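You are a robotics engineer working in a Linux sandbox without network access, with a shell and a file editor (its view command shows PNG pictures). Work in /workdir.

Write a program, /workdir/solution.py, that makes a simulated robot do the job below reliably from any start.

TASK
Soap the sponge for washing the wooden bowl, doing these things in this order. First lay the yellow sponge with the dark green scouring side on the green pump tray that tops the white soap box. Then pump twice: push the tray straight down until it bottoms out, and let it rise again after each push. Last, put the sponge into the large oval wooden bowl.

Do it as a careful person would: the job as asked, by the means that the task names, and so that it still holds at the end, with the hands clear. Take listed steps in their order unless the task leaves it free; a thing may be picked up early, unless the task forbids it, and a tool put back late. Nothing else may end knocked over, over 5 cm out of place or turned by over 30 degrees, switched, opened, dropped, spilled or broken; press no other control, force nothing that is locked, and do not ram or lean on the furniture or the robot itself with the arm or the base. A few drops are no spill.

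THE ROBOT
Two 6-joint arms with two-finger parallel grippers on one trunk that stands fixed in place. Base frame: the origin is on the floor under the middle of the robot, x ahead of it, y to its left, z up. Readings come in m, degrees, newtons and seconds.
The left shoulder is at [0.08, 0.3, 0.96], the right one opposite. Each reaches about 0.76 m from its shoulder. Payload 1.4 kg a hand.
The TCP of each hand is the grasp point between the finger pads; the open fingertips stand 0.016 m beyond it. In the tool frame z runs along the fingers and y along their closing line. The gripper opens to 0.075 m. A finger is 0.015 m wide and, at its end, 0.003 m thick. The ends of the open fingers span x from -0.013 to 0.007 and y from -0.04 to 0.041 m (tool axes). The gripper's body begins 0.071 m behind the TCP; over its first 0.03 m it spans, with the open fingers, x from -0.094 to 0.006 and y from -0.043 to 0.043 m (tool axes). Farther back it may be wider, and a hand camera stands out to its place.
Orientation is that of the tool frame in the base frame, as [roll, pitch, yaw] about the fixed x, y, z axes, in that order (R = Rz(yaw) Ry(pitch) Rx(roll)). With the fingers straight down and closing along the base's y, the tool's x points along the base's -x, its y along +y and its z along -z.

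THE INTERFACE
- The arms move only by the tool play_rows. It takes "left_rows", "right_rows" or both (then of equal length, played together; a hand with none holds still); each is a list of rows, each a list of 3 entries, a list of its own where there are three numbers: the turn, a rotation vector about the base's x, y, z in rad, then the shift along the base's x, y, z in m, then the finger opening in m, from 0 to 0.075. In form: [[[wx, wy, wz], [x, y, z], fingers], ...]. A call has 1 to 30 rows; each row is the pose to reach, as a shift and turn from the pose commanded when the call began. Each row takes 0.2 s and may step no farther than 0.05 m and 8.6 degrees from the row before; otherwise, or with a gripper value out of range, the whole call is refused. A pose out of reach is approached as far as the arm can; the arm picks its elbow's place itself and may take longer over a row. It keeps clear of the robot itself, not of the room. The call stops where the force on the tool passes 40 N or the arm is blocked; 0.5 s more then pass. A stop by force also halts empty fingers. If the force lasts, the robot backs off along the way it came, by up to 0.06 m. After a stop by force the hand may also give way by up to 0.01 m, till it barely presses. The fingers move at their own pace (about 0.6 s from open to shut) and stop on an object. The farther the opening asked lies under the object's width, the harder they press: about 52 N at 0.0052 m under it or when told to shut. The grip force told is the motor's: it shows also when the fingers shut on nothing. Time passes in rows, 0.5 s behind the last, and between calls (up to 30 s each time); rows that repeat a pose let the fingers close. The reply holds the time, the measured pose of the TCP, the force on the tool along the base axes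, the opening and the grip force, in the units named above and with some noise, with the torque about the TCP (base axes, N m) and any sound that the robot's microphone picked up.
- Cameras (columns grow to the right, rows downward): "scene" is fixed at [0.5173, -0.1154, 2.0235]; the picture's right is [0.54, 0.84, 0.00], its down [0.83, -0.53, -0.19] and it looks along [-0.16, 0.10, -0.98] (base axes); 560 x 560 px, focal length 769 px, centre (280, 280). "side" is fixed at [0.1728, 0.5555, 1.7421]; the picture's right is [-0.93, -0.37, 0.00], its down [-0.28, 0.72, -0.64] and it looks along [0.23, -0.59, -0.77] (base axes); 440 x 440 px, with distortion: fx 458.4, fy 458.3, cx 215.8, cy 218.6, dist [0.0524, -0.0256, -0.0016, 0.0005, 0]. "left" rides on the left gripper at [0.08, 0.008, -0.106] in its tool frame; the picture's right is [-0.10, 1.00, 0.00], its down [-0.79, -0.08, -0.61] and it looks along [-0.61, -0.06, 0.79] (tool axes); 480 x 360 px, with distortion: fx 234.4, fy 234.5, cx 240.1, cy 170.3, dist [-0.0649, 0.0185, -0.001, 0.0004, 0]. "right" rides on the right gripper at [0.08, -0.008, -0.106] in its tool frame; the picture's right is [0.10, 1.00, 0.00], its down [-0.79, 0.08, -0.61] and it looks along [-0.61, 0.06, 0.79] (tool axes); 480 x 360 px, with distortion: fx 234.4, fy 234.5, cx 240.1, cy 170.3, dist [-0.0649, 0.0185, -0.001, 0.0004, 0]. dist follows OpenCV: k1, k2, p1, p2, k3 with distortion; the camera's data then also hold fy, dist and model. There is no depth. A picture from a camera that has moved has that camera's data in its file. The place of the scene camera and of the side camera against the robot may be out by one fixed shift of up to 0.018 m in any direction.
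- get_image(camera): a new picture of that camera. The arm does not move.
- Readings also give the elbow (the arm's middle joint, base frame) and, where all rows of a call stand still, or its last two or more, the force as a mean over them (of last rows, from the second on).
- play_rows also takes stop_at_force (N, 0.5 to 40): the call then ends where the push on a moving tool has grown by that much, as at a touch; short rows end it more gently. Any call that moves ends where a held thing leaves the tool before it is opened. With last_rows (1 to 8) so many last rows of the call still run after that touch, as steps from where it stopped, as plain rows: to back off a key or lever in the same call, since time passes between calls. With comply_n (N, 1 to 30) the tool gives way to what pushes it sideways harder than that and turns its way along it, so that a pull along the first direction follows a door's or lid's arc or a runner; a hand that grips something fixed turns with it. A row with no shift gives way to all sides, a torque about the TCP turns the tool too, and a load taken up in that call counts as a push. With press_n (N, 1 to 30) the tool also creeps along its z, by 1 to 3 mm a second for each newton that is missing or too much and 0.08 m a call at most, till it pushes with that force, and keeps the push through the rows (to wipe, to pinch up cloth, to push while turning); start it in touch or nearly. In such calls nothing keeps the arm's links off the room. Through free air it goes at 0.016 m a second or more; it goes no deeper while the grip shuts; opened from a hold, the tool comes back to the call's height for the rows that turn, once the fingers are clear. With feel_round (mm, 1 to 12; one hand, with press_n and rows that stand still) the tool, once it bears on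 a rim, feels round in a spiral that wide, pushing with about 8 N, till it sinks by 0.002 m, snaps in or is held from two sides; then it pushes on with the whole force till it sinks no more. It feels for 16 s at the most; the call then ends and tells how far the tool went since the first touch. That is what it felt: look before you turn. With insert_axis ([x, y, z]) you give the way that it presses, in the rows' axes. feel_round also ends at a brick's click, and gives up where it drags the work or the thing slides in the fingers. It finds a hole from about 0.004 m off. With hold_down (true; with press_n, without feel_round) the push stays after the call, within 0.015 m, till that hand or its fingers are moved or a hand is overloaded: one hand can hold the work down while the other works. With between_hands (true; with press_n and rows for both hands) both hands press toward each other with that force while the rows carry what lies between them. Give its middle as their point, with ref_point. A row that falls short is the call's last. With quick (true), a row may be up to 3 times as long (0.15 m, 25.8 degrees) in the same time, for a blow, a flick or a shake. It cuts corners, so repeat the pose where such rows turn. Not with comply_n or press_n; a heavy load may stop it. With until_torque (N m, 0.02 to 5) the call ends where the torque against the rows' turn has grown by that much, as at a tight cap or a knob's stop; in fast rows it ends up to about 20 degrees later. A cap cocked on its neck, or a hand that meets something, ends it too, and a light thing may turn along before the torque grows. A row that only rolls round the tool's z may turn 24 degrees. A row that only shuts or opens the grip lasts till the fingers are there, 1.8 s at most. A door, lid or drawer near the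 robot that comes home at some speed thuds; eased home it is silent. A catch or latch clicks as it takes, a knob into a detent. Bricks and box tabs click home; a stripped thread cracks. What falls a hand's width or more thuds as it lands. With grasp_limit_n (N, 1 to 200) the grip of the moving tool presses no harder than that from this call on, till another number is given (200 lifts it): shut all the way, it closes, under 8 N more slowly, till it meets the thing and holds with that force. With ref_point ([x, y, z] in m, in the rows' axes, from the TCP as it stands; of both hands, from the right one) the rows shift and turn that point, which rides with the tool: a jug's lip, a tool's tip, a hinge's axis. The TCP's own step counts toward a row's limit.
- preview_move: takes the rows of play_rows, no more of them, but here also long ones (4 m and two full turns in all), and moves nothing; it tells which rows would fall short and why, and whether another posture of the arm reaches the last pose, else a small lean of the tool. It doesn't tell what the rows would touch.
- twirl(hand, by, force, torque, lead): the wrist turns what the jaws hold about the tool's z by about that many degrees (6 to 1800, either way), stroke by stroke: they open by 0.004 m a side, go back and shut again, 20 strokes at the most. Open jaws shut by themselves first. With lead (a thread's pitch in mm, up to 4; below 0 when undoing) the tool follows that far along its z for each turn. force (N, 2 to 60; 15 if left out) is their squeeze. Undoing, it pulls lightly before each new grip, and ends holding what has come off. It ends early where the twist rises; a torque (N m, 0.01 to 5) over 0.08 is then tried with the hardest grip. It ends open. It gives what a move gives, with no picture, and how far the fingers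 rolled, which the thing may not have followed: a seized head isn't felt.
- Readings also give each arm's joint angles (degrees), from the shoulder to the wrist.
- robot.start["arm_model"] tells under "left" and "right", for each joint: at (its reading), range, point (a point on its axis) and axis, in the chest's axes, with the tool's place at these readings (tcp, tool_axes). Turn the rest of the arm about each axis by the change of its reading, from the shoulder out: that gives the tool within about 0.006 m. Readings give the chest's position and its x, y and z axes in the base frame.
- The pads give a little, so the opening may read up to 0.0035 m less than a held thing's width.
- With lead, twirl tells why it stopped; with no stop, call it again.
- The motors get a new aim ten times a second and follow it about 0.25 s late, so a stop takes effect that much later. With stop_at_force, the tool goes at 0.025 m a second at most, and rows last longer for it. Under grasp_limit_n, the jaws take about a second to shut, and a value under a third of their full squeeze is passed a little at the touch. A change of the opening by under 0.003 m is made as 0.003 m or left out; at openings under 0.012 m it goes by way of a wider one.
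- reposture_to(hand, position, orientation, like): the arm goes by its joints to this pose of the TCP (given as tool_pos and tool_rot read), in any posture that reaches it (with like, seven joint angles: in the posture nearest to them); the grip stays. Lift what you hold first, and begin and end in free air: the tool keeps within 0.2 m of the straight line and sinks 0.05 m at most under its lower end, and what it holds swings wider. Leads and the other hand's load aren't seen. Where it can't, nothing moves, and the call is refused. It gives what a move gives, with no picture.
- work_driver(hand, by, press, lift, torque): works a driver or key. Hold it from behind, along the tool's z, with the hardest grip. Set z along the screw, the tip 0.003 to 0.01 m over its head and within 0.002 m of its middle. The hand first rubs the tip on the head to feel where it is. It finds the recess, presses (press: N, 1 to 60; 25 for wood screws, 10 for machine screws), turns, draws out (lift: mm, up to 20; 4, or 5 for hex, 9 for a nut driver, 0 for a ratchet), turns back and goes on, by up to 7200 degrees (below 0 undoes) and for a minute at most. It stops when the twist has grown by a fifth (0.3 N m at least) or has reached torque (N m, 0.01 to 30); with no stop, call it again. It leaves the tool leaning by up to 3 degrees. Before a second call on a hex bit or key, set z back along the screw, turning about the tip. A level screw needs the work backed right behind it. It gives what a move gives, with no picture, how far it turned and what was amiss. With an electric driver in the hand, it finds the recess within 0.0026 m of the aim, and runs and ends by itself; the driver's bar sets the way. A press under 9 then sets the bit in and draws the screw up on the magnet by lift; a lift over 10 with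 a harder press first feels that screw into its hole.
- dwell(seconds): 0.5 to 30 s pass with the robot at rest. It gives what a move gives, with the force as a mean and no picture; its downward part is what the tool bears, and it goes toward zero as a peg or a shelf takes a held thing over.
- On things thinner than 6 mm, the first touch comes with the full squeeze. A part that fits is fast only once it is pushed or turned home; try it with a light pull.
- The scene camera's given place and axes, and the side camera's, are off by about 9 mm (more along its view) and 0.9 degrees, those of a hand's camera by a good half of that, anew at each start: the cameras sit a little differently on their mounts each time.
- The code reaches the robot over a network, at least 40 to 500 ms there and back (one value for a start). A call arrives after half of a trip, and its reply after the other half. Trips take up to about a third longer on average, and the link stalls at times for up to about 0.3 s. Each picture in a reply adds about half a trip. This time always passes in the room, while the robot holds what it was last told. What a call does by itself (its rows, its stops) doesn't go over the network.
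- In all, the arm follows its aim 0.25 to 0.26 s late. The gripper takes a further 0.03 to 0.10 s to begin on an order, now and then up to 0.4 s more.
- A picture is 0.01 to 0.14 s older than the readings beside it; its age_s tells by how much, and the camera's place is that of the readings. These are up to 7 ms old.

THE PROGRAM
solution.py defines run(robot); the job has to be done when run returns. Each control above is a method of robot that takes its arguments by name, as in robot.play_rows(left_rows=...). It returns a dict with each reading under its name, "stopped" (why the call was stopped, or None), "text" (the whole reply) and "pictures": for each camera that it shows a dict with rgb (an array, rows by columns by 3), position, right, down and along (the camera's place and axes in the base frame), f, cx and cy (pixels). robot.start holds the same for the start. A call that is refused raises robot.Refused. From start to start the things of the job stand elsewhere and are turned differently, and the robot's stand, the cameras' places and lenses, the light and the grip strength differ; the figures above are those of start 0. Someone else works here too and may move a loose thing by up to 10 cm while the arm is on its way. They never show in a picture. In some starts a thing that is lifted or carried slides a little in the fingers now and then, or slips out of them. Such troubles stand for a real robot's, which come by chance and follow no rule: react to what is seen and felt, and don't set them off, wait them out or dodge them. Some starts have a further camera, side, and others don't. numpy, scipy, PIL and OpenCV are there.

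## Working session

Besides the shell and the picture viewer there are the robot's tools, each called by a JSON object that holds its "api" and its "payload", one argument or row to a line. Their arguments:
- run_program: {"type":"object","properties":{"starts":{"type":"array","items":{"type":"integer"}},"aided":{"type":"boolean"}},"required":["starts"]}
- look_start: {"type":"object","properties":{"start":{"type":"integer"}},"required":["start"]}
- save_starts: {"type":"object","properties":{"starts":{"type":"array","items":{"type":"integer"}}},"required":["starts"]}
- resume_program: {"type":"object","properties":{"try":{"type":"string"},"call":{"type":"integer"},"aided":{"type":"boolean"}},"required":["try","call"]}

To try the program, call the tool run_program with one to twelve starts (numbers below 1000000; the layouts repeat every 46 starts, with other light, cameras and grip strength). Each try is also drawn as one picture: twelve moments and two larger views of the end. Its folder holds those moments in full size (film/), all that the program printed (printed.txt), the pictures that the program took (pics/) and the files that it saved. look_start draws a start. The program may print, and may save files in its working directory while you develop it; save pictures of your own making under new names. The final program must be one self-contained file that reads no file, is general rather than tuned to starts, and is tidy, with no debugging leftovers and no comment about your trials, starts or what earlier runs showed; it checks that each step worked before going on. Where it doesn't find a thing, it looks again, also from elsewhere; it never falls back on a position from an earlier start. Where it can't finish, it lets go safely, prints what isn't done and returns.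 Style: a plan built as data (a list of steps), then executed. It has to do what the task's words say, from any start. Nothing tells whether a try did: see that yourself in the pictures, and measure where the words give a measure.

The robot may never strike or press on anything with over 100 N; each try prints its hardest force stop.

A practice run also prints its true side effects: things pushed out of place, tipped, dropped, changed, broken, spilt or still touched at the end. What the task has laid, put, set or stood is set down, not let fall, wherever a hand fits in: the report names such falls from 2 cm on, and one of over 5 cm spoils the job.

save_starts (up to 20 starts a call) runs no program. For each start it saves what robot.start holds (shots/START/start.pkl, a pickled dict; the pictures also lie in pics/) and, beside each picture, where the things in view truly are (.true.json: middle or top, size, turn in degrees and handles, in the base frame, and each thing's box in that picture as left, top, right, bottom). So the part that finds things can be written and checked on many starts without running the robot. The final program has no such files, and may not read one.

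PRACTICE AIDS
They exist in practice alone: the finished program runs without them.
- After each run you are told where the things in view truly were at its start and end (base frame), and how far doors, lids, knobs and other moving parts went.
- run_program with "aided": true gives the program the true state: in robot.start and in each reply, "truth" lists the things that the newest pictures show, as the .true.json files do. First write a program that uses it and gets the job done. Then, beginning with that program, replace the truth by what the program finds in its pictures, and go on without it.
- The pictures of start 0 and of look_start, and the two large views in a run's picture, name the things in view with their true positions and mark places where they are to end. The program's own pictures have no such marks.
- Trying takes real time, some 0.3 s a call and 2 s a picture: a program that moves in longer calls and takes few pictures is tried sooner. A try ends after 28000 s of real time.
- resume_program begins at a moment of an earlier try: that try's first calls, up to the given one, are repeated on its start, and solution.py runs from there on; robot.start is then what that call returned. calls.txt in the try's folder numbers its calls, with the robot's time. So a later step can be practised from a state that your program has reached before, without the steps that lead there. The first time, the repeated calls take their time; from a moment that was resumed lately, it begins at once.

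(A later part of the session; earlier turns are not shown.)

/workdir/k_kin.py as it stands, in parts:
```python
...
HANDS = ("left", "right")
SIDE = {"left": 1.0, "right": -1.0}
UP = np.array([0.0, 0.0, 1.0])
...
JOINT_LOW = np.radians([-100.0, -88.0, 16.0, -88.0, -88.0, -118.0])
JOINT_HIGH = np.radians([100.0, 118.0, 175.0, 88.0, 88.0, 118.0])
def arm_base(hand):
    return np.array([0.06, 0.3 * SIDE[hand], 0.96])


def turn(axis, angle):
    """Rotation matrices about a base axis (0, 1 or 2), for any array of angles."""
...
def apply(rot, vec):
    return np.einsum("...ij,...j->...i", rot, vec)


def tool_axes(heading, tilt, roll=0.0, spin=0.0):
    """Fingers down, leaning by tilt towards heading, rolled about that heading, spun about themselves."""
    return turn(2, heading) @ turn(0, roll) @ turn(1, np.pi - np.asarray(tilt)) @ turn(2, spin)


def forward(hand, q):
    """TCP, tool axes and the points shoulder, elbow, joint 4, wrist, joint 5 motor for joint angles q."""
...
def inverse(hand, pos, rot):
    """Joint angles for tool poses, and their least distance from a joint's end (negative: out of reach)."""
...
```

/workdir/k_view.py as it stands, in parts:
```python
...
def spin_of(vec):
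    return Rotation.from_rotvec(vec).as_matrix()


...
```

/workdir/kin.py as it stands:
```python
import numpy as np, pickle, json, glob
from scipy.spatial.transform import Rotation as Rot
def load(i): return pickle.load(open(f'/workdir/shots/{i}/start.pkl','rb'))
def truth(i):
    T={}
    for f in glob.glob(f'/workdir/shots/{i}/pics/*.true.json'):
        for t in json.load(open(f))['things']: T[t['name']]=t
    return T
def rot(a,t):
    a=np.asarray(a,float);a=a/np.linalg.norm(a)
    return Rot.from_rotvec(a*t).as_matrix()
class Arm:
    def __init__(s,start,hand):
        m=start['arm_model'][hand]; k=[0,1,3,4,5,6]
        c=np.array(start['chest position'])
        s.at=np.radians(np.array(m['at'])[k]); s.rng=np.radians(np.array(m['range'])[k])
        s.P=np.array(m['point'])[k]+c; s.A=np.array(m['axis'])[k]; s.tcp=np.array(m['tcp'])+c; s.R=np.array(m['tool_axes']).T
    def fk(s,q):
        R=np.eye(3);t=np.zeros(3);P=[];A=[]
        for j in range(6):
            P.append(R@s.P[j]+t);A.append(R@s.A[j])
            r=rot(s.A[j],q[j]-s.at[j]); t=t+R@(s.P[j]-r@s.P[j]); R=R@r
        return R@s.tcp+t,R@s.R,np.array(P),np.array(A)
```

```bash
cd /workdir; cat > k_world.py <<'E'
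# ---------------------------------------------------------------- the things and the room
WORKTOP = 0.91
SPONGE = np.array([0.09, 0.06, 0.032])
BOX = np.array([0.13, 0.09, 0.048])
TRAY = np.array([0.116, 0.076, 0.008])
BOWL = np.array([0.34, 0.233, 0.104])
BOWL_OUTSIDE = ([0.40, 0.52, 0.70, 0.82, 0.877, 0.935, 1.0], [0.0, 0.008, 0.02, 0.035, 0.055, 0.08, 0.104])
BOWL_INSIDE = ([0.0, 0.40, 0.52, 0.67, 0.77, 0.83, 0.89, 0.95], [0.010, 0.011, 0.016, 0.028, 0.042, 0.06, 0.082, 0.104])
OPEN, PINCH, SHUT = 0.075, 0.032, 0.0


@dataclass
class Pose:
    pos: np.ndarray
    rot: np.ndarray

    @property
    def yaw(self):
        return float(np.arctan2(self.rot[1, 0], self.rot[0, 0]))

    def __matmul__(self, other):
        return Pose(self.pos + apply(self.rot, other.pos), self.rot @ other.rot)

    def __getitem__(self, index):
        return Pose(self.pos[index], self.rot[index])

    def inverted(self):
        back = np.swapaxes(self.rot, -1, -2)
        return Pose(-apply(back, self.pos), back)

    def shifted(self, shift):
        return Pose(self.pos + shift, self.rot)

    def carry(self, points):
        """Points given in this frame, in the outer frame."""
        return self.pos[..., None, :] + points @ np.swapaxes(self.rot, -1, -2)

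    def local(self, points):
        return (points - self.pos) @ self.rot


def grid(*axes):
    return [a.ravel() for a in np.meshgrid(*axes, indexing="ij")]


def box_distance(points, half):
    over = np.abs(points) - half
    return np.linalg.norm(np.maximum(over, 0), axis=-1) + np.minimum(over.max(-1), 0)


def bowl_reach(points):
    """0 in the bowl's middle, 1 at its rim."""
    return np.hypot(points[..., 0] / BOWL[0], points[..., 1] / BOWL[1]) * 2


@functools.cache
def bowl_field(cell=0.0025):
    cells = np.moveaxis(np.indices((104, 84, 80)), 0, -1) * cell
    reach = bowl_reach(cells)
    solid = (reach <= 1) & (cells[..., 2] <= np.interp(reach, *BOWL_INSIDE))
    field = np.where(solid, 0.5 - ndimage.distance_transform_edt(solid), ndimage.distance_transform_edt(~solid) - 0.5)
    return field * cell, cell


def bowl_distance(points):
    field, cell = bowl_field()
    folded = np.concatenate([np.abs(points[..., :2]), points[..., 2:]], -1)
    return ndimage.map_coordinates(field, np.moveaxis(folded, -1, 0) / cell, order=1, mode="nearest")


def hand_balls(gap):
    """Balls (x, y, z, radius) round the hand and its camera; the radii allow for the wrist's play."""
    finger = [(-0.002, 0.002, 0.011, 0.005), (-0.003, 0.003, 0.0, 0.009), (-0.006, 0.005, -0.016, 0.013),
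              (-0.009, 0.008, -0.034, 0.018), (-0.013, 0.010, -0.055, 0.024)]
    balls = [(x, side * (gap / 2 + y), z, r) for x, y, z, r in finger for side in (-1, 1)]
    balls += [(x, y, -0.088, r) for x, r in ((-0.012, 0.027), (-0.045, 0.03), (-0.078, 0.03)) for y in (-0.03, 0.03)]
    balls += [(-0.044, 0, -0.125, 0.045), (0.012, 0, -0.122, 0.018), (0.036, 0, -0.119, 0.018),
              (0.06, 0, -0.116, 0.019), (0.085, 0, -0.113, 0.032)]
    return np.array(balls)


def sponge_balls():
    x, y = grid([-0.031, 0.0, 0.031], [-0.016, 0.016])
    return np.column_stack([x, y, 0 * x, np.full(len(x), SPONGE[2] / 2)])


def arm_balls(hand, q, gap, held=None):
    """Centres and radii of balls round the whole arm, with the sponge if held gives its pose in the tool."""
    pos, rot, joints = forward(hand, q)
    balls = hand_balls(gap)
    if held is not None:
        sponge = sponge_balls()
        balls = np.vstack([balls, np.column_stack([held.carry(sponge[:, :3]), sponge[:, 3]])])
    share = np.array([[0.5, 0.5, 0, 0, 0], [0, 1, 0, 0, 0], [0, 0.67, 0.33, 0, 0], [0, 0.33, 0.67, 0, 0],
                      [0, 0, 1, 0, 0], [0, 0, 0, 1, 0], [0, 0, 0, 0, 1]])
    centres = np.concatenate([Pose(pos, rot).carry(balls[:, :3]), share @ joints], -2)
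    return centres, np.concatenate([balls[:, 3], [0.04, 0.05, 0.04, 0.04, 0.05, 0.045, 0.045]])


class Room:
    """What has been seen on the worktop. Box and bowl are posed at their foot, the sponge at its middle."""

    def __init__(self):
        self.sponge = self.box = self.bowl = None
        self.others = []

    def right_end(self):
        """Tall furniture may stand beside the worktop: only as far as the bowl lies is the room known to be free."""
        if self.bowl is None:
            return -0.3
        return min(-0.3, self.bowl.pos[1] - np.hypot(*(self.bowl.rot[1, :2] * BOWL[:2] / 2)))

    def distance(self, points, with_sponge=False, with_worktop=True):
        x, y, z = np.moveaxis(points, -1, 0)
        beside = np.stack([0.25 - x, y - self.right_end()], -1)
        above = np.stack([0.50 - x, 1.39 - z], -1)
        gaps = [np.linalg.norm(np.maximum(v, 0), axis=-1) + np.minimum(v.max(-1), 0) for v in (beside, above)]
        if with_worktop:
            gaps.append(z - WORKTOP)
        if self.box is not None:
            gaps.append(box_distance(self.box.local(points), BOX * [0.5, 0.5, 1]))
        if self.bowl is not None:
            gaps.append(bowl_distance(self.bowl.local(points)))
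        if with_sponge and self.sponge is not None:
            gaps.append(box_distance(self.sponge.local(points), SPONGE / 2))
        for middle, radius in self.others:
            flat = np.hypot(x - middle[0], y - middle[1]) - radius
            gaps.append(np.hypot(np.maximum(flat, 0), np.maximum(z - WORKTOP - BOWL[2], 0)))
        return np.min(gaps, 0)
E
cat > k_plan.py <<'E'
# ---------------------------------------------------------------- choosing poses
HOVER = 0.06


def strain(room, hand, tool, gap, touching=False):
    """Cost of tool poses: infinite out of reach or in collision, higher near either."""
    shape = tool.pos.shape[:-1]
    q, slack = inverse(hand, tool.pos.reshape(-1, 3), tool.rot.reshape(-1, 3, 3))
    cost = np.full(len(q), np.inf)
    near = (slack > np.radians(3)) & (q[:, 2] > np.radians(28))
    centres, radii = arm_balls(hand, q[near], gap)
    free = room.distance(centres) - radii
    tips, rest = free[:, :4].min(1), free[:, 4:].min(1)
    value = (np.maximum(1 - np.degrees(slack[near]) / 12, 0) ** 2 + np.maximum((50 - np.degrees(q[near, 2])) / 18, 0) ** 2
             + 2 * np.maximum(1 - rest / 0.015, 0) ** 2)
    cost[near] = np.where((rest > 0) & (touching | (tips > 0)), value, np.inf)
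    return cost.reshape(shape)


def way_out(tool, sponge_rot):
    """Direction in which the open hand leaves the sponge: up and back along its length."""
    length = sponge_rot[..., 0]
    lean = np.sum(tool.rot[..., 2] * length, -1, keepdims=True)
    way = sponge_rot[..., 2] - 0.6 * lean * length
    return way / np.linalg.norm(way, axis=-1, keepdims=True)


def grasp_set():
    """Tool poses in the sponge's frame that close across its width, with the cost of each."""
    heading, tilt, roll, back = grid([0, np.pi], np.radians(np.arange(-20, 61, 10)), np.radians([-14, -7, 0, 7, 14]),
                                     [0.0, 0.012, 0.024])
    height = 0.005 + 0.03 * np.abs(np.sin(roll))
    pos = np.column_stack([-back * np.cos(heading), 0 * back, height])
    cost = (np.degrees(roll) / 9) ** 2 + (back / 0.022) ** 2 + ((np.degrees(tilt) - 20) / 45) ** 2
    return Pose(pos, tool_axes(heading, tilt, roll)), cost, np.stack([tilt, back], 1)


GRASPS, GRASP_COST, GRASP_KIND = grasp_set()


def access(room, hand, sponge, grasps=GRASPS):
    """Cost of coming to the sponge (one pose or many) with each grasp and leaving it again."""
    sponge = sponge[..., None, :] if False else Pose(sponge.pos[..., None, :], sponge.rot[..., None, :, :])
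    tool = sponge @ grasps
    hover = tool.shifted(HOVER * way_out(tool, sponge.rot))
    return strain(room, hand, tool, OPEN) + 0.5 * strain(room, hand, hover, OPEN)


def tray_seats(room):
    """Poses of the sponge on the tray, with the cost of lying askew."""
    skew = np.radians([0, -12, 12, -25, 25, -45, 45, -68, 68, 90])
    skew = np.concatenate([skew, skew + np.pi])
    seat = room.box.pos + UP * (BOX[2] + SPONGE[2] / 2)
    return Pose(np.tile(seat, (len(skew), 1)), turn(2, room.box.yaw + skew)), 9 * np.abs(np.sin(skew))


def bowl_poses(room, hand, count=150000):
    """Tool poses over the bowl that the open hand can take, with their cost."""
    rng = np.random.default_rng(0)
    angle, reach = rng.uniform(0, 2 * np.pi, count), np.sqrt(rng.uniform(0, 0.85, count))
    local = np.column_stack([reach * np.cos(angle) * BOWL[0] / 2, reach * np.sin(angle) * BOWL[1] / 2,
                             rng.uniform(0.028, 0.125, count)])
    pos = room.bowl.carry(local)
    out = pos - arm_base(hand)
    heading = np.arctan2(out[:, 1], out[:, 0]) + rng.normal(0, 0.25, count)
    tool = Pose(pos, tool_axes(heading, rng.uniform(0.1, 1.45, count), 0.0, rng.uniform(-2, 2, count)))
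    cost = strain(room, hand, tool, OPEN)
    keep = np.isfinite(cost)
    return tool[keep], cost[keep]


def bowl_cost(room, tool, held):
    """Cost of letting go at these tool poses, and the height that the sponge still has to sink."""
    sponge = tool @ held
    balls = sponge_balls()
    points = room.bowl.local(sponge.carry(balls[:, :3]))
    gap = (bowl_distance(points) - balls[:, 3]).min(-1)
    middle = room.bowl.local(sponge.pos)
    sink = middle[..., 2] - SPONGE[2] / 2 - np.interp(np.minimum(bowl_reach(middle), 0.5), *BOWL_INSIDE)
    inside = (bowl_reach(middle) < 0.72) & (gap > -0.003)
    return np.where(inside, 200 * np.maximum(sink - 0.005, 0) + 100 * np.maximum(gap, 0), np.inf), sink, gap
E
cat > head.py <<'E'
import functools
from dataclasses import dataclass

import cv2
import numpy as np
from scipy import ndimage
from scipy.optimize import least_squares
from scipy.spatial.transform import Rotation

E
cat > study.py <<'E'
from kin import load,truth
import time,sys
for f in ('head.py','k_kin.py','k_world.py','k_plan.py'): exec(open(f).read())
np.set_printoptions(precision=3,suppress=True,linewidth=200)
def room_of(T):
    r=Room();c=np.array(T['sponge']['corners']);e=c[1]-c[0];f=c[2]-c[1];e=e if np.linalg.norm(e[:2])>np.linalg.norm(f[:2]) else f
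    r.sponge=Pose(np.array(T['sponge']['centre']),turn(2,np.arctan2(e[1],e[0])))
    t=T['washing-up soap caddy'];r.box=Pose(np.array(t['centre'][:2]+[t['foot_top_z'][0]]),turn(2,np.radians(t['yaw'])))
    t=T['wooden dough bowl'];r.bowl=Pose(np.array(t['centre'][:2]+[0.91]),turn(2,np.radians(t['yaw'])))
    return r
if __name__=='__main__':
  for i in range(46):
    r=room_of(truth(i));t0=time.time();o=f'{i:2d} '
    seats,sc=tray_seats(r)
    for h in HANDS:
        a=access(r,h,r.sponge)+GRASP_COST;b=access(r,h,seats)+sc[:,None];tot=a+b;k=np.unravel_index(tot.argmin(),tot.shape)
        o+=f'{h[0]} pick {a.min():4.1f} tray {(b+GRASP_COST).min():4.1f} both {tot.min():4.1f} | '
    tool,c=bowl_poses(r,'right');best=[]
    for g in np.where((np.abs(GRASPS.rot[:,2,1])<1e-6)&(GRASPS.rot[:,1,1]>0))[0]:
        cc,sink,gap=bowl_cost(r,tool,GRASPS[g].inverted());cc=cc+c
        if len(cc) and np.isfinite(cc.min()):
            k=cc.argmin();q,_=inverse('right',tool.pos[k],tool.rot[k]);best.append((cc[k],np.degrees(GRASP_KIND[g,0]),GRASP_KIND[g,1]*1000,sink[k]*1000,gap[k]*1000,np.degrees(np.arccos(-tool.rot[k,2,2])),np.degrees(q[5])))
    best.sort();print(o,len(c),np.round(best[0]).astype(int) if best else None,'%.1fs'%(time.time()-t0))
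E
python3 study.py
```

```text
 0 l pick  0.7 tray  0.8 both  0.9 | r pick  0.0 tray  0.2 both  0.2 |  866 [ 6 60 12 29  0 52 43] 0.8s
 1 l pick  2.6 tray  0.1 both  2.6 | r pick  0.0 tray  7.5 both 12.4 |  781 [ 5 50 12 19  0 52 75] 0.5s
 2 l pick  6.1 tray  0.0 both  6.1 | r pick  inf tray  0.8 both  inf |  787 [ 9 60 24 41  2 57 41] 0.5s
 3 l pick  inf tray  0.2 both  inf | r pick  inf tray  0.8 both  inf |  7698 [ 2 40 12 10 -3 35 45] 1.4s
 4 l pick  0.0 tray  0.2 both  0.2 | r pick  0.3 tray  0.4 both  1.3 |  4816 [ 3 50 24  8  2 41 10] 1.1s
 5 l pick  0.6 tray  0.0 both  0.6 | r pick  0.0 tray  7.5 both 11.6 |  840 [12 50  0 52  2 58 -2] 0.6s
 6 l pick  0.1 tray  0.0 both  0.1 | r pick  0.0 tray  0.8 both  4.5 |  273 [14 60 12 64 -3 60  8] 0.5s
 7 l pick  0.0 tray  0.0 both  0.0 | r pick  0.7 tray  0.8 both  3.0 |  590 [12 60 12 54  0 53 -2] 0.6s
 8 l pick  0.0 tray  4.9 both  6.6 | r pick  0.0 tray  0.6 both  3.0 |  599 [ 8 60  0 31 -1 57 56] 0.6s
 9 l pick  0.0 tray  0.8 both  0.8 | r pick  0.1 tray  0.2 both  0.9 |  10585 [ 1 10 24  9 -1 18 74] 2.2s
10 l pick  1.7 tray  0.4 both  2.4 | r pick  0.0 tray  4.9 both  inf |  2219 [ 6 30  0 26 -3 66 65] 0.9s
11 l pick  0.2 tray  0.2 both  0.2 | r pick  0.0 tray  inf both  inf |  1130 [ 4 50 24 18  0 48 60] 0.8s
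12 l pick  inf tray  0.8 both  inf | r pick  inf tray  7.3 both  inf |  351 [14 30  0 59 -3 69 -8] 0.4s
13 l pick  inf tray  0.2 both  inf | r pick  5.1 tray  7.4 both  inf |  2120 [ 4 50 12 17 -2 40 53] 0.9s
14 l pick  0.8 tray  1.0 both  2.6 | r pick  0.0 tray  0.8 both  4.3 |  1723 [ 3 60 12 12 -2 44 37] 1.1s
15 l pick  2.5 tray  0.0 both  2.6 | r pick  0.0 tray  5.5 both  8.5 |  1017 [ 9 60 24 39  2 62 88] 0.6s
16 l pick  inf tray  0.1 both  inf | r pick  0.2 tray  5.1 both 10.0 |  708 [ 12  50   0  54   7  62 -10] 0.5s
17 l pick  3.7 tray  0.0 both  3.7 | r pick  0.6 tray  0.4 both  3.6 |  4494 [  3  60  12  14   0  35 -10] 1.1s
18 l pick  0.2 tray  0.8 both  3.6 | r pick  0.0 tray  inf both  inf |  1590 [ 7 60 24 31  6 54 84] 0.7s
19 l pick  1.8 tray  0.0 both  3.2 | r pick  0.0 tray  3.1 both  7.5 |  2491 [ 3 60 12 13 -2 38 23] 1.0s
20 l pick  0.0 tray  0.1 both  0.1 | r pick  0.2 tray  7.7 both  inf |  8948 [  1  30   0   9   0  42 -19] 2.0s
21 l pick  inf tray  0.0 both  inf | r pick  0.0 tray  0.1 both  0.1 |  1393 [ 11  60   0  50  -1  63 -15] 0.8s
22 l pick  0.3 tray  0.0 both  0.3 | r pick  0.6 tray  0.4 both  2.5 |  308 [14 60  0 73  4 74  2] 0.4s
23 l pick  2.5 tray  7.2 both 11.4 | r pick  0.8 tray  3.3 both  inf |  2762 [ 5 10 12 21  0 51 99] 1.0s
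24 l pick  0.2 tray  0.2 both  0.2 | r pick  0.2 tray  8.5 both 14.7 |  12077 [  0   0   0   6  -1  14 104] 2.1s
25 l pick  0.0 tray  5.2 both  6.7 | r pick  0.2 tray  1.2 both  5.6 |  13435 [ 1 30 24  5 -3 20 -3] 2.3s
26 l pick  4.4 tray  0.0 both  4.4 | r pick  0.0 tray  1.2 both  5.2 |  651 [12 50  0 63  3 64  3] 0.5s
27 l pick  3.6 tray  0.0 both  3.6 | r pick  0.0 tray  0.9 both  4.4 |  273 [14 60  0 73  0 72  2] 0.3s
28 l pick  inf tray  4.3 both  inf | r pick  3.8 tray  0.5 both  inf |  6573 [ 2 50 24 11 -1 30  5] 1.1s
29 l pick  2.5 tray  0.1 both  2.5 | r pick  0.0 tray  7.4 both 11.6 |  713 [11 50  0 49  0 55 -2] 0.5s
30 l pick  2.1 tray  4.6 both  6.9 | r pick  0.0 tray  0.4 both  2.2 |  3858 [  4   0  24  18   0  53 104] 0.9s
31 l pick  0.1 tray  4.7 both  8.1 | r pick  0.2 tray  inf both  inf |  254 [11 50  0 49  2 68 24] 0.4s
32 l pick  0.0 tray  0.1 both  0.1 | r pick  2.9 tray  7.2 both  inf |  843 [ 9 60 24 34  4 60 91] 0.6s
33 l pick  0.0 tray  2.6 both  2.8 | r pick  0.2 tray  3.4 both  8.1 |  1107 [11 20  0 53 -2 61 -1] 0.6s
34 l pick  0.9 tray  4.7 both  5.4 | r pick  0.0 tray  0.4 both  1.6 |  1212 [  6  60  24  27  -3  57 106] 0.6s
35 l pick  0.8 tray  2.7 both  5.5 | r pick  0.8 tray  1.3 both  3.6 |  2014 [ 4 40 24 22  0 52 81] 0.7s
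36 l pick  0.0 tray  5.5 both  8.8 | r pick  inf tray  inf both  inf |  3916 [  3  50  24  11  -1  44 -19] 0.8s
37 l pick  0.0 tray  0.0 both  0.0 | r pick  1.3 tray  3.4 both  inf |  2577 [ 4 50 24 13 -1 46 38] 0.7s
38 l pick  1.2 tray  0.8 both  7.4 | r pick  0.2 tray  inf both  inf |  672 [11 50  0 51  4 57  8] 0.5s
39 l pick  0.1 tray  0.0 both  0.1 | r pick  1.9 tray  8.9 both  inf |  12802 [ 0 30  0  2 -3 34 11] 1.7s
40 l pick  0.0 tray  0.2 both  0.2 | r pick  2.8 tray  5.8 both 14.6 |  345 [13 20  0 62 -2 65  3] 0.4s
41 l pick  3.8 tray  0.0 both  4.4 | r pick  0.0 tray  7.2 both  9.9 |  455 [12 50  0 56  3 65 -2] 0.4s
42 l pick  inf tray  0.1 both  inf | r pick  0.0 tray  0.8 both  3.1 |  1800 [ 3 50 12 17 -2 41 72] 0.8s
43 l pick  0.6 tray  0.5 both  0.8 | r pick  0.0 tray  0.8 both  3.8 |  16674 [ 0 30  0  4 -3 30 30] 1.9s
44 l pick  0.0 tray  0.1 both  0.1 | r pick  0.6 tray  0.3 both  2.8 |  931 [10 60  0 43 -1 61 10] 0.5s
45 l pick  0.0 tray  3.4 both  6.4 | r pick  2.4 tray  3.5 both  inf |  1807 [ 10  40   0  37   3  51 -10] 0.6s
```

```bash
cd /workdir; python3 - <<'E'
import re
s=open('k_plan.py').read()
s=s.replace("[0.0, 0.012, 0.024])","[-0.026, -0.013, 0.0, 0.013, 0.026])")
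a=s.index("def bowl_poses");b=s.index("def bowl_cost")
s=s[:a]+'''def bowl_tools(room, hand, spec):
    """Tool poses from rows of (x, y, z in the bowl, heading off the arm's line, tilt, spin)."""
    pos = room.bowl.carry(spec[:, :3])
    out = pos - arm_base(hand)
    return Pose(pos, tool_axes(np.arctan2(out[:, 1], out[:, 0]) + spec[:, 3], spec[:, 4], 0.0, spec[:, 5]))


def bowl_search(room, hand, rate, rounds=5):
    """Poses that the open hand can take in the bowl, best first by their strain plus rate(poses)."""
    rng = np.random.default_rng(0)
    span = np.array([0.15, 0.10, 0.05, 0.4, 0.7, 2.0])
    fresh = rng.uniform(-1, 1, (60000, 6)) * span + [0, 0, 0.078, 0, 0.8, 0]
    spec, cost = np.zeros((0, 6)), np.zeros(0)
    for number in range(rounds):
        fresh = fresh[bowl_reach(fresh) < 0.9]
        value = strain(room, hand, bowl_tools(room, hand, fresh), OPEN)
        fresh, value = fresh[np.isfinite(value)], value[np.isfinite(value)]
        spec, cost = np.vstack([spec, fresh]), np.append(cost, value + rate(bowl_tools(room, hand, fresh)))
        best = spec[np.argsort(cost)[:200]]
        fresh = np.repeat(best, 40, 0) + rng.normal(0, 0.12 * 0.7 ** number, (40 * len(best), 6)) * span
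    order = np.argsort(cost)
    return bowl_tools(room, hand, spec[order]), cost[order]


'''+s[b:]
s=s.replace('''    inside = (bowl_reach(middle) < 0.72) & (gap > -0.003)
    return np.where(inside, 200 * np.maximum(sink - 0.005, 0) + 100 * np.maximum(gap, 0), np.inf), sink, gap''','''    cost = 200 * np.maximum(sink - 0.005, 0) + 100 * np.maximum(gap, 0) + 1500 * np.maximum(-gap, 0)
    return cost + 40 * np.maximum(bowl_reach(middle) - 0.6, 0), sink, gap''')
open('k_plan.py','w').write(s)
E
cat > study2.py <<'E'
exec(open('study.py').read().split("if __name__")[0])
for i in (22,27,12,40,6,26,7,41,16,5,33,2,0,1,3):
    r=room_of(truth(i));t0=time.time();best=[]
    for g in np.where((np.abs(GRASPS.rot[:,2,1])<1e-6)&(GRASPS.rot[:,1,1]>0)&(np.abs(np.abs(GRASP_KIND[:,1])-0.013)>0.001)&(np.round(np.degrees(GRASP_KIND[:,0]))%20==0))[0]:
        held=GRASPS[g].inverted()
        tool,c=bowl_search(r,'right',lambda t:bowl_cost(r,t,held)[0]);cc,sink,gap=bowl_cost(r,tool[:1],held)
        q,_=inverse('right',tool.pos[0],tool.rot[0]);best.append((c[0],np.degrees(GRASP_KIND[g,0]),GRASP_KIND[g,1]*1000,sink[0]*1000,gap[0]*1000,np.degrees(np.arccos(-tool.rot[0,2,2])),np.degrees(q[5]),np.degrees(q[2])))
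    best.sort();print(i,*[np.round(b).astype(int) for b in best[:3]],'%.1fs'%(time.time()-t0))
E
python3 study2.py
```

```text
22 [  9   0 -26  44   0  73  -3  41] [  9 -20 -26  43   0  68   0  46] [ 10  20 -26  46   0  73   2  37] 5.6s
27 [  9   0 -26  41   1  72  -4  39] [  9 -20 -26  41   0  67  -1  42] [  9  20 -26  46   0  73  -2  39] 5.0s
12 [  9 -20 -26  40   1  65  -1  36] [  9   0 -26  44   0  70  -1  41] [ 10  20 -26  46   1  74   0  41] 5.0s
40 [  8   0 -26  40   0  68  -3  40] [  8 -20 -26  40   0  69  -5  46] [  8  20 -26  42   0  69  -2  41] 5.3s
6 [  7 -20 -26  34   0  64   9  40] [  7   0 -26  37   0  67   9  46] [  8  20 -26  38   0  67  10  41] 6.3s
26 [  7 -20 -26  36   0  64   1  43] [  7   0 -26  37   0  65   0  43] [  7  20 -26  37   0  66  -2  41] 6.6s
7 [  6 -20 -26  34   0  62   0  39] [  7   0 -26  36   0  64  -3  44] [  7  20 -26  38   1  64   1  46] 6.4s
41 [  7 -20 -26  35   0  63   1  42] [  7   0 -26  38   0  65   3  45] [  7  20 -26  39   0  66  -1  47] 6.7s
16 [  7 -20 -26  34   0  64   1  39] [  7   0 -26  33   0  67  -5  42] [  7  20 -26  36   0  65  -2  39] 6.9s
5 [  7 -20 -26  33   0  62   0  39] [  7   0 -26  34   1  64   0  44] [  8  20 -26  31   2  67  -1  36] 7.1s
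33 [  6 -20 -26  33   0  60  -1  43] [  6   0 -26  31   0  62  -2  39] [  7  20 -26  31   0  64  -6  41] 6.8s
2 [  6 -20 -26  35   0  58   2  50] [  7   0 -26  37   0  59   7  49] [ 7 60 26 31  0 59 80 42] 7.2s
0 [  5  40  26  26   1  57 100  43] [ 5 60 26 28  0 58 99 46] [  6 -20 -26  35   0  59  25  49] 7.7s
1 [ 6 60 26 27  1 58 97 35] [  6 -20 -26  35   0  58  11  50] [  7  40  26  27   2  59 104  34] 8.0s
3 [  1  40  26   6   0  30 -23  59] [ 1 20 26 11  0 24 79 45] [  1   0  26  11   1  26 101  45] 10.8s
```

```bash
cd /workdir; cat > k_move.py <<'E'
# ---------------------------------------------------------------- moving
def angle_between(rot_a, rot_b):
    return np.arccos(np.clip((np.sum(rot_a * rot_b, (-1, -2)) - 1) / 2, -1, 1))


def eased(count):
    """Shares of the way for so many rows, gentle at both ends."""
    t = np.arange(1, count + 1) / count
    return t - np.sin(2 * np.pi * t) / (2 * np.pi) * 0.8


def route(room, hand, start, goal, gap, held):
    """Dense joint path from start to goal: straight, or over the one or two waypoints that keep clearest."""
    rng = np.random.default_rng(0)
    t = np.linspace(0, 1, 33)[:, None]
    bumps = np.stack([np.sin(np.pi * t), np.sin(2 * np.pi * t), np.sin(np.pi * t) ** 0.5])
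    spread = np.array([0.5, 0.25, 0.25])[:, None] * [0.3, 0.5, 0.5, 0.5, 0.4, 0.6]

    def paths(weights):
        return start + (goal - start) * t + np.einsum("bti,nbj->ntj", bumps[:, :, :1], weights)

    def rate(q):
        centres, radii = arm_balls(hand, q, gap, held)
        free = room.distance(centres, hand, with_sponge=held is None) - radii
        allowed = np.minimum(np.minimum(free[:, :1] + 0.25 * t, free[:, -1:] + 0.25 * (1 - t)), 0.035)
        short = np.maximum(allowed - free, 0).max(2)
        past = np.maximum(np.maximum(JOINT_LOW + 0.03 - q, q - JOINT_HIGH + 0.03), 0)[:, 1:-1].sum((1, 2))
        straight = np.maximum(np.minimum(0.6, q[:, [0, -1], 2].min(1))[:, None] - q[..., 2], 0).sum(1)
        length = np.linalg.norm(np.diff(centres, axis=1), axis=-1).mean(2).sum(1)
        height = np.maximum(centres[:, :, 0, 2] - centres[:, [0, -1], 0, 2].max(1)[:, None], 0).mean(1)
        cost = length + 3 * height * (held is not None) + 600 * (short ** 2).sum(1) + 5 * past + straight
        return cost, (np.minimum(allowed, 0) - free).max((1, 2))

    best = np.zeros((3, 6))
    for scale in (1.0, 0.5, 0.3, 0.2, 0.12, 0.07):
        weights = best + np.concatenate([np.zeros((1, 3, 6)), rng.normal(0, scale, (90, 3, 6)) * spread])
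        cost, depth = rate(paths(weights))
        best = weights[cost.argmin()]
    if depth[cost.argmin()] > 0.008:
        raise Setback(f"no clear way for the {hand} arm")
    return paths(best[None])[0]


class Setback(Exception):
    """A step did not go as planned; it may be tried again."""


class Arms:
    """The robot's controls, in terms of poses as the motors read them."""

    def __init__(self, robot):
        self.robot = robot
        self.state = robot.start
        self.gap = {hand: OPEN for hand in HANDS}

    def tool(self, hand):
        rot = Rotation.from_euler("xyz", self.state[f"{hand}_tool_rot"], degrees=True).as_matrix()
        return Pose(np.array(self.state[f"{hand}_tool_pos"], float), rot)

    def joints(self, hand):
        tool = self.tool(hand)
        return inverse(hand, tool.pos, tool.rot)[0]

    def play(self, hand, poses, gap=None, rest=0):
        """Lead the hand through the poses, a row each; tells why it was stopped, if it was."""
        self.gap[hand] = self.gap[hand] if gap is None else gap
        origin = self.tool(hand)
        order = list(range(len(poses.pos))) + [-1] * rest
        for first in range(0, len(order), 30):
            part = poses[order[first:first + 30]]
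            turns = Rotation.from_matrix(part.rot @ origin.rot.T).as_rotvec()
            rows = [[w.tolist(), (p - origin.pos).tolist(), float(self.gap[hand])] for w, p in zip(turns, part.pos)]
            self.state = self.robot.play_rows(**{f"{hand}_rows": rows})
            if self.state["stopped"]:
                return self.state["stopped"]
            origin = part[-1]
        return None

    def line(self, hand, goal, step=0.012, gap=None, rest=0):
        now = self.tool(hand)
        shift, swing = goal.pos - now.pos, Rotation.from_matrix(goal.rot @ now.rot.T).as_rotvec()
        share = eased(int(max(np.linalg.norm(shift) / step, np.linalg.norm(swing) / 0.06)) + 1)[:, None]
        return self.play(hand, Pose(now.pos + share * shift, spin_of(share * swing) @ now.rot), gap, rest)

    def settle(self, hand, goal, within=0.002, tries=3):
        """Take up what the soft joints have left short."""
        for _ in range(tries):
            now = self.tool(hand)
            if np.linalg.norm(goal.pos - now.pos) < within and angle_between(goal.rot, now.rot) < 0.035:
                break
            stopped = self.line(hand, goal, step=0.005)
            if stopped:
                return stopped
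        return None

    def follow(self, hand, path, gap=None, step=0.025):
        pos, rot, _ = forward(hand, path)
        effort = np.max([np.linalg.norm(np.diff(pos, axis=0), axis=1) / step, angle_between(rot[1:], rot[:-1]) / 0.075,
                         np.abs(np.diff(path, axis=0)).max(1) / 0.085], 0)
        done = np.append(0, np.cumsum(effort + 1e-6))
        marks = eased(int(done[-1]) + 2) * done[-1]
        q = np.column_stack([np.interp(marks, done, joint) for joint in path.T])
        return self.play(hand, Pose(*forward(hand, q)[:2]), gap)

    def grip(self, hand, gap, rest=4):
        now = self.tool(hand)
        return self.play(hand, Pose(now.pos[None], now.rot[None]), gap, rest)

    def holding(self, hand):
        return self.state[f"{hand}_grip_force"] > 2.5 and self.state[f"{hand}_finger_gap"] > 0.015

    def picture(self, camera):
        return self.robot.get_image(camera=camera)["pictures"][camera]
E
python3 - <<'E'
s=open('/workdir/k_world.py').read()
s=s.replace("def distance(self, points, with_sponge=False, with_worktop=True):\n","def distance(self, points, hand, with_sponge=False):\n        \"\"\"From points on one arm to the worktop, the things, the furniture beside and above, and the other arm.\"\"\"\n")
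s=s.replace('''        gaps = [np.linalg.norm(np.maximum(v, 0), axis=-1) + np.minimum(v.max(-1), 0) for v in (beside, above)]
        if with_worktop:
            gaps.append(z - WORKTOP)
''','''        parked = np.stack([x - 0.24, y * SIDE[hand] + 0.22], -1)
        gaps = [z - WORKTOP] + [np.linalg.norm(np.maximum(v, 0), axis=-1) + np.minimum(v.max(-1), 0)
                                for v in (beside, above, parked)]
''')
open('/workdir/k_world.py','w').write(s)
s=open('/workdir/k_plan.py').read()
s=s.replace("room.distance(centres)","room.distance(centres, hand)").replace("sponge[..., None, :] if False else ","")
open('/workdir/k_plan.py','w').write(s)
E
cat > devlog.py <<'E'

import pickle
class Logged:
    def __init__(s,robot):
        s._r=robot;s.start=robot.start;s.Refused=robot.Refused;s.log=[('start',{},robot.start)]
    def __getattr__(s,name):
        f=getattr(s._r,name)
        def call(**k):
            rep=f(**k);s.log.append((name,k,rep));return rep
        return call
    def mark(s,*a): s.log.append(('mark',a,{}))
    def save(s): pickle.dump(s.log,open('log.pkl','wb'))
E
cat head.py k_kin.py k_world.py k_view.py k_plan.py k_move.py devlog.py > solution.py; cat >> solution.py <<'E'
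def run(robot):
    robot=Logged(robot);arms=Arms(robot);room=Room()
    try:
        for h in HANDS:
            t=arms.tool(h)
            if t.pos[2]<0.96: arms.line(h,t.shifted(UP*(0.96-t.pos[2])),step=0.02)
        for h in HANDS:
            g=Pose(np.array([0.24,0.21*SIDE[h],1.12]),tool_axes(-np.radians(25)*SIDE[h],np.radians(27)))
            q,sl=inverse(h,g.pos,g.rot)
            print(np.degrees(q).round(),arms.follow(h,route(room,h,arms.joints(h),q,OPEN,None),gap=0.0),(arms.tool(h).pos-g.pos).round(3))
        for c in robot.start['pictures']: arms.picture(c)
        for h in HANDS:
            q=np.radians([0,-45,110,83,0,0])
            print(arms.follow(h,route(room,h,arms.joints(h),q,OPEN,None),gap=OPEN),np.degrees(arms.joints(h)).round())
        for c in HANDS: arms.picture(c)
    finally:
        robot.save()
E
```

```text
(no output)
```

{"api": "run_program", "payload": {
  "starts": [22,37,44,34],
  "aided": true
}}

```text
start 22: the program ran to its end; ended at 21 s after 10 calls; force stops 0; side effects: none; picture: runs/007_start22/film.png
truly, at the start (base frame, m): sponge middle [0.398, -0.096, 0.926]; washing-up soap caddy middle [0.377, 0.098, 0.93], turned -73.0 degrees; soap caddy tray middle [0.377, 0.098, 0.954], slid to -0.0 (shut 0.0, open 0.008); wooden dough bowl middle [0.817, -0.283, 0.962], turned -83.0 degrees; linen top drawer middle [0.553, -0.156, 0.755], slid to 0.0 (shut 0.0, open 0.43)
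truly, at the end (base frame, m): sponge middle [0.398, -0.096, 0.926]; washing-up soap caddy middle [0.377, 0.098, 0.93], turned -73.0 degrees; soap caddy tray middle [0.377, 0.098, 0.954], slid to -0.0 (shut 0.0, open 0.008); wooden dough bowl middle [0.817, -0.283, 0.962], turned -83.0 degrees
truly, parts that move: soap caddy tray slides from 0 (shut) to 8 (open) mm: -0 at the start, -0 to -0 on the way, -0 at the end; linen top drawer slides from 0 (shut) to 430 (open) mm: 0 at the start, 0 to 0 on the way, 0 at the end
[-27. -21.  89.  85.  -1.  -2.] None [ 0.001  0.001 -0.002]
[ 27. -21.  89.  85.   1.   2.] None [ 0.001  0.001 -0.003]
None [  0. -45. 109.  84.   0.   0.]
None [ -1. -45. 109.  83.  -1.  -2.]

start 37: the program ran to its end; ended at 25 s after 11 calls; force stops 0; side effects: none; picture: runs/007_start37/film.png
truly, at the start (base frame, m): sponge middle [0.363, 0.15, 0.926]; washing-up soap caddy middle [0.525, 0.213, 0.93], turned -156.0 degrees; soap caddy tray middle [0.525, 0.213, 0.954], slid to -0.0 (shut 0.0, open 0.008); wooden dough bowl middle [0.701, -0.078, 0.962], turned -126.0 degrees; fridge door middle [0.369, -0.567, 1.456], turned to 0.0 degrees (shut 0.0, open 105.0)
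truly, at the end (base frame, m): sponge middle [0.363, 0.15, 0.926]; washing-up soap caddy middle [0.525, 0.213, 0.93], turned -156.0 degrees; soap caddy tray middle [0.525, 0.213, 0.954], slid to -0.0 (shut 0.0, open 0.008); wooden dough bowl middle [0.701, -0.078, 0.962], turned -126.0 degrees
truly, parts that move: soap caddy tray slides from 0 (shut) to 8 (open) mm: -0 at the start, -0 to -0 on the way, -0 at the end; fridge door turns from 0 (shut) to 105 (open) degrees: 0 at the start, 0 to 0 on the way, 0 at the end
[-27. -21.  89.  85.  -1.  -2.] None [ 0.002  0.002 -0.001]
[ 27. -21.  89.  85.   1.   2.] None [ 0.    -0.001  0.002]
None [  0. -45. 110.  84.   1.   0.]
None [-145.  -42.  114.  157.  -34. -168.]

start 44: the program ran to its end; ended at 21 s after 11 calls; force stops 0; side effects: none; picture: runs/007_start44/film.png
truly, at the start (base frame, m): sponge middle [0.4, -0.074, 0.926]; washing-up soap caddy middle [0.475, 0.052, 0.93], turned -172.0 degrees; soap caddy tray middle [0.475, 0.052, 0.954], slid to -0.0 (shut 0.0, open 0.008); wooden dough bowl middle [0.786, -0.313, 0.962], turned -154.0 degrees; linen top drawer middle [0.553, -0.156, 0.755], slid to 0.0 (shut 0.0, open 0.43); sink cupboard right door middle [0.359, 0.301, 0.512], turned to 0.0 degrees (shut 0.0, open 105.0); terracotta bowl middle [0.866, 0.06, 0.953], turned -90.0 degrees
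truly, at the end (base frame, m): sponge middle [0.4, -0.074, 0.926]; washing-up soap caddy middle [0.475, 0.052, 0.93], turned -172.0 degrees; soap caddy tray middle [0.475, 0.052, 0.954], slid to -0.0 (shut 0.0, open 0.008); wooden dough bowl middle [0.786, -0.313, 0.962], turned -154.0 degrees
truly, parts that move: soap caddy tray slides from 0 (shut) to 8 (open) mm: -0 at the start, -0 to -0 on the way, -0 at the end; linen top drawer slides from 0 (shut) to 430 (open) mm: 0 at the start, 0 to 0 on the way, 0 at the end; sink cupboard right door turns from 0 (shut) to 105 (open) degrees: 0 at the start, 0 to 0 on the way, 0 at the end; kitchen tap lever turns from 0 (shut) to 48 (open) degrees: -0 at the start, -0 to -0 on the way, -0 at the end
[-27. -21.  89.  85.  -1.  -2.] None [ 0.002 -0.001 -0.006]
[ 27. -21.  89.  85.   1.   2.] None [0.003 0.001 0.002]
None [ -0. -45. 109.  84.  -0.   0.]
None [ -1. -45. 110.  84.  -1.  -1.]

start 34: the program ran to its end; ended at 20 s after 11 calls; force stops 0; side effects: none; picture: runs/007_start34/film.png
truly, at the start (base frame, m): sponge middle [0.37, -0.115, 0.926]; washing-up soap caddy middle [0.511, 0.079, 0.93], turned -116.0 degrees; soap caddy tray middle [0.511, 0.079, 0.954], slid to -0.0 (shut 0.0, open 0.008); wooden dough bowl middle [0.754, -0.207, 0.962], turned 5.0 degrees; linen top drawer middle [0.553, -0.156, 0.755], slid to 0.0 (shut 0.0, open 0.43); sink cupboard right door middle [0.359, 0.301, 0.512], turned to 0.0 degrees (shut 0.0, open 105.0)
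truly, at the end (base frame, m): sponge middle [0.37, -0.115, 0.926]; washing-up soap caddy middle [0.511, 0.079, 0.93], turned -116.0 degrees; soap caddy tray middle [0.511, 0.079, 0.954], slid to -0.0 (shut 0.0, open 0.008); wooden dough bowl middle [0.754, -0.207, 0.962], turned 5.0 degrees
truly, parts that move: soap caddy tray slides from 0 (shut) to 8 (open) mm: -0 at the start, -0 to -0 on the way, -0 at the end; linen top drawer slides from 0 (shut) to 430 (open) mm: 0 at the start, 0 to 0 on the way, 0 at the end; sink cupboard right door turns from 0 (shut) to 105 (open) degrees: 0 at the start, 0 to 0 on the way, 0 at the end
[-27. -21.  89.  85.  -1.  -2.] None [ 0.032  0.019 -0.023]
[ 27. -21.  89.  85.   1.   2.] None [ 0.001  0.001 -0.003]
None [  3. -45. 108.  86.   1.   4.]
None [ -1. -45. 109.  83.  -0.  -1.]
```

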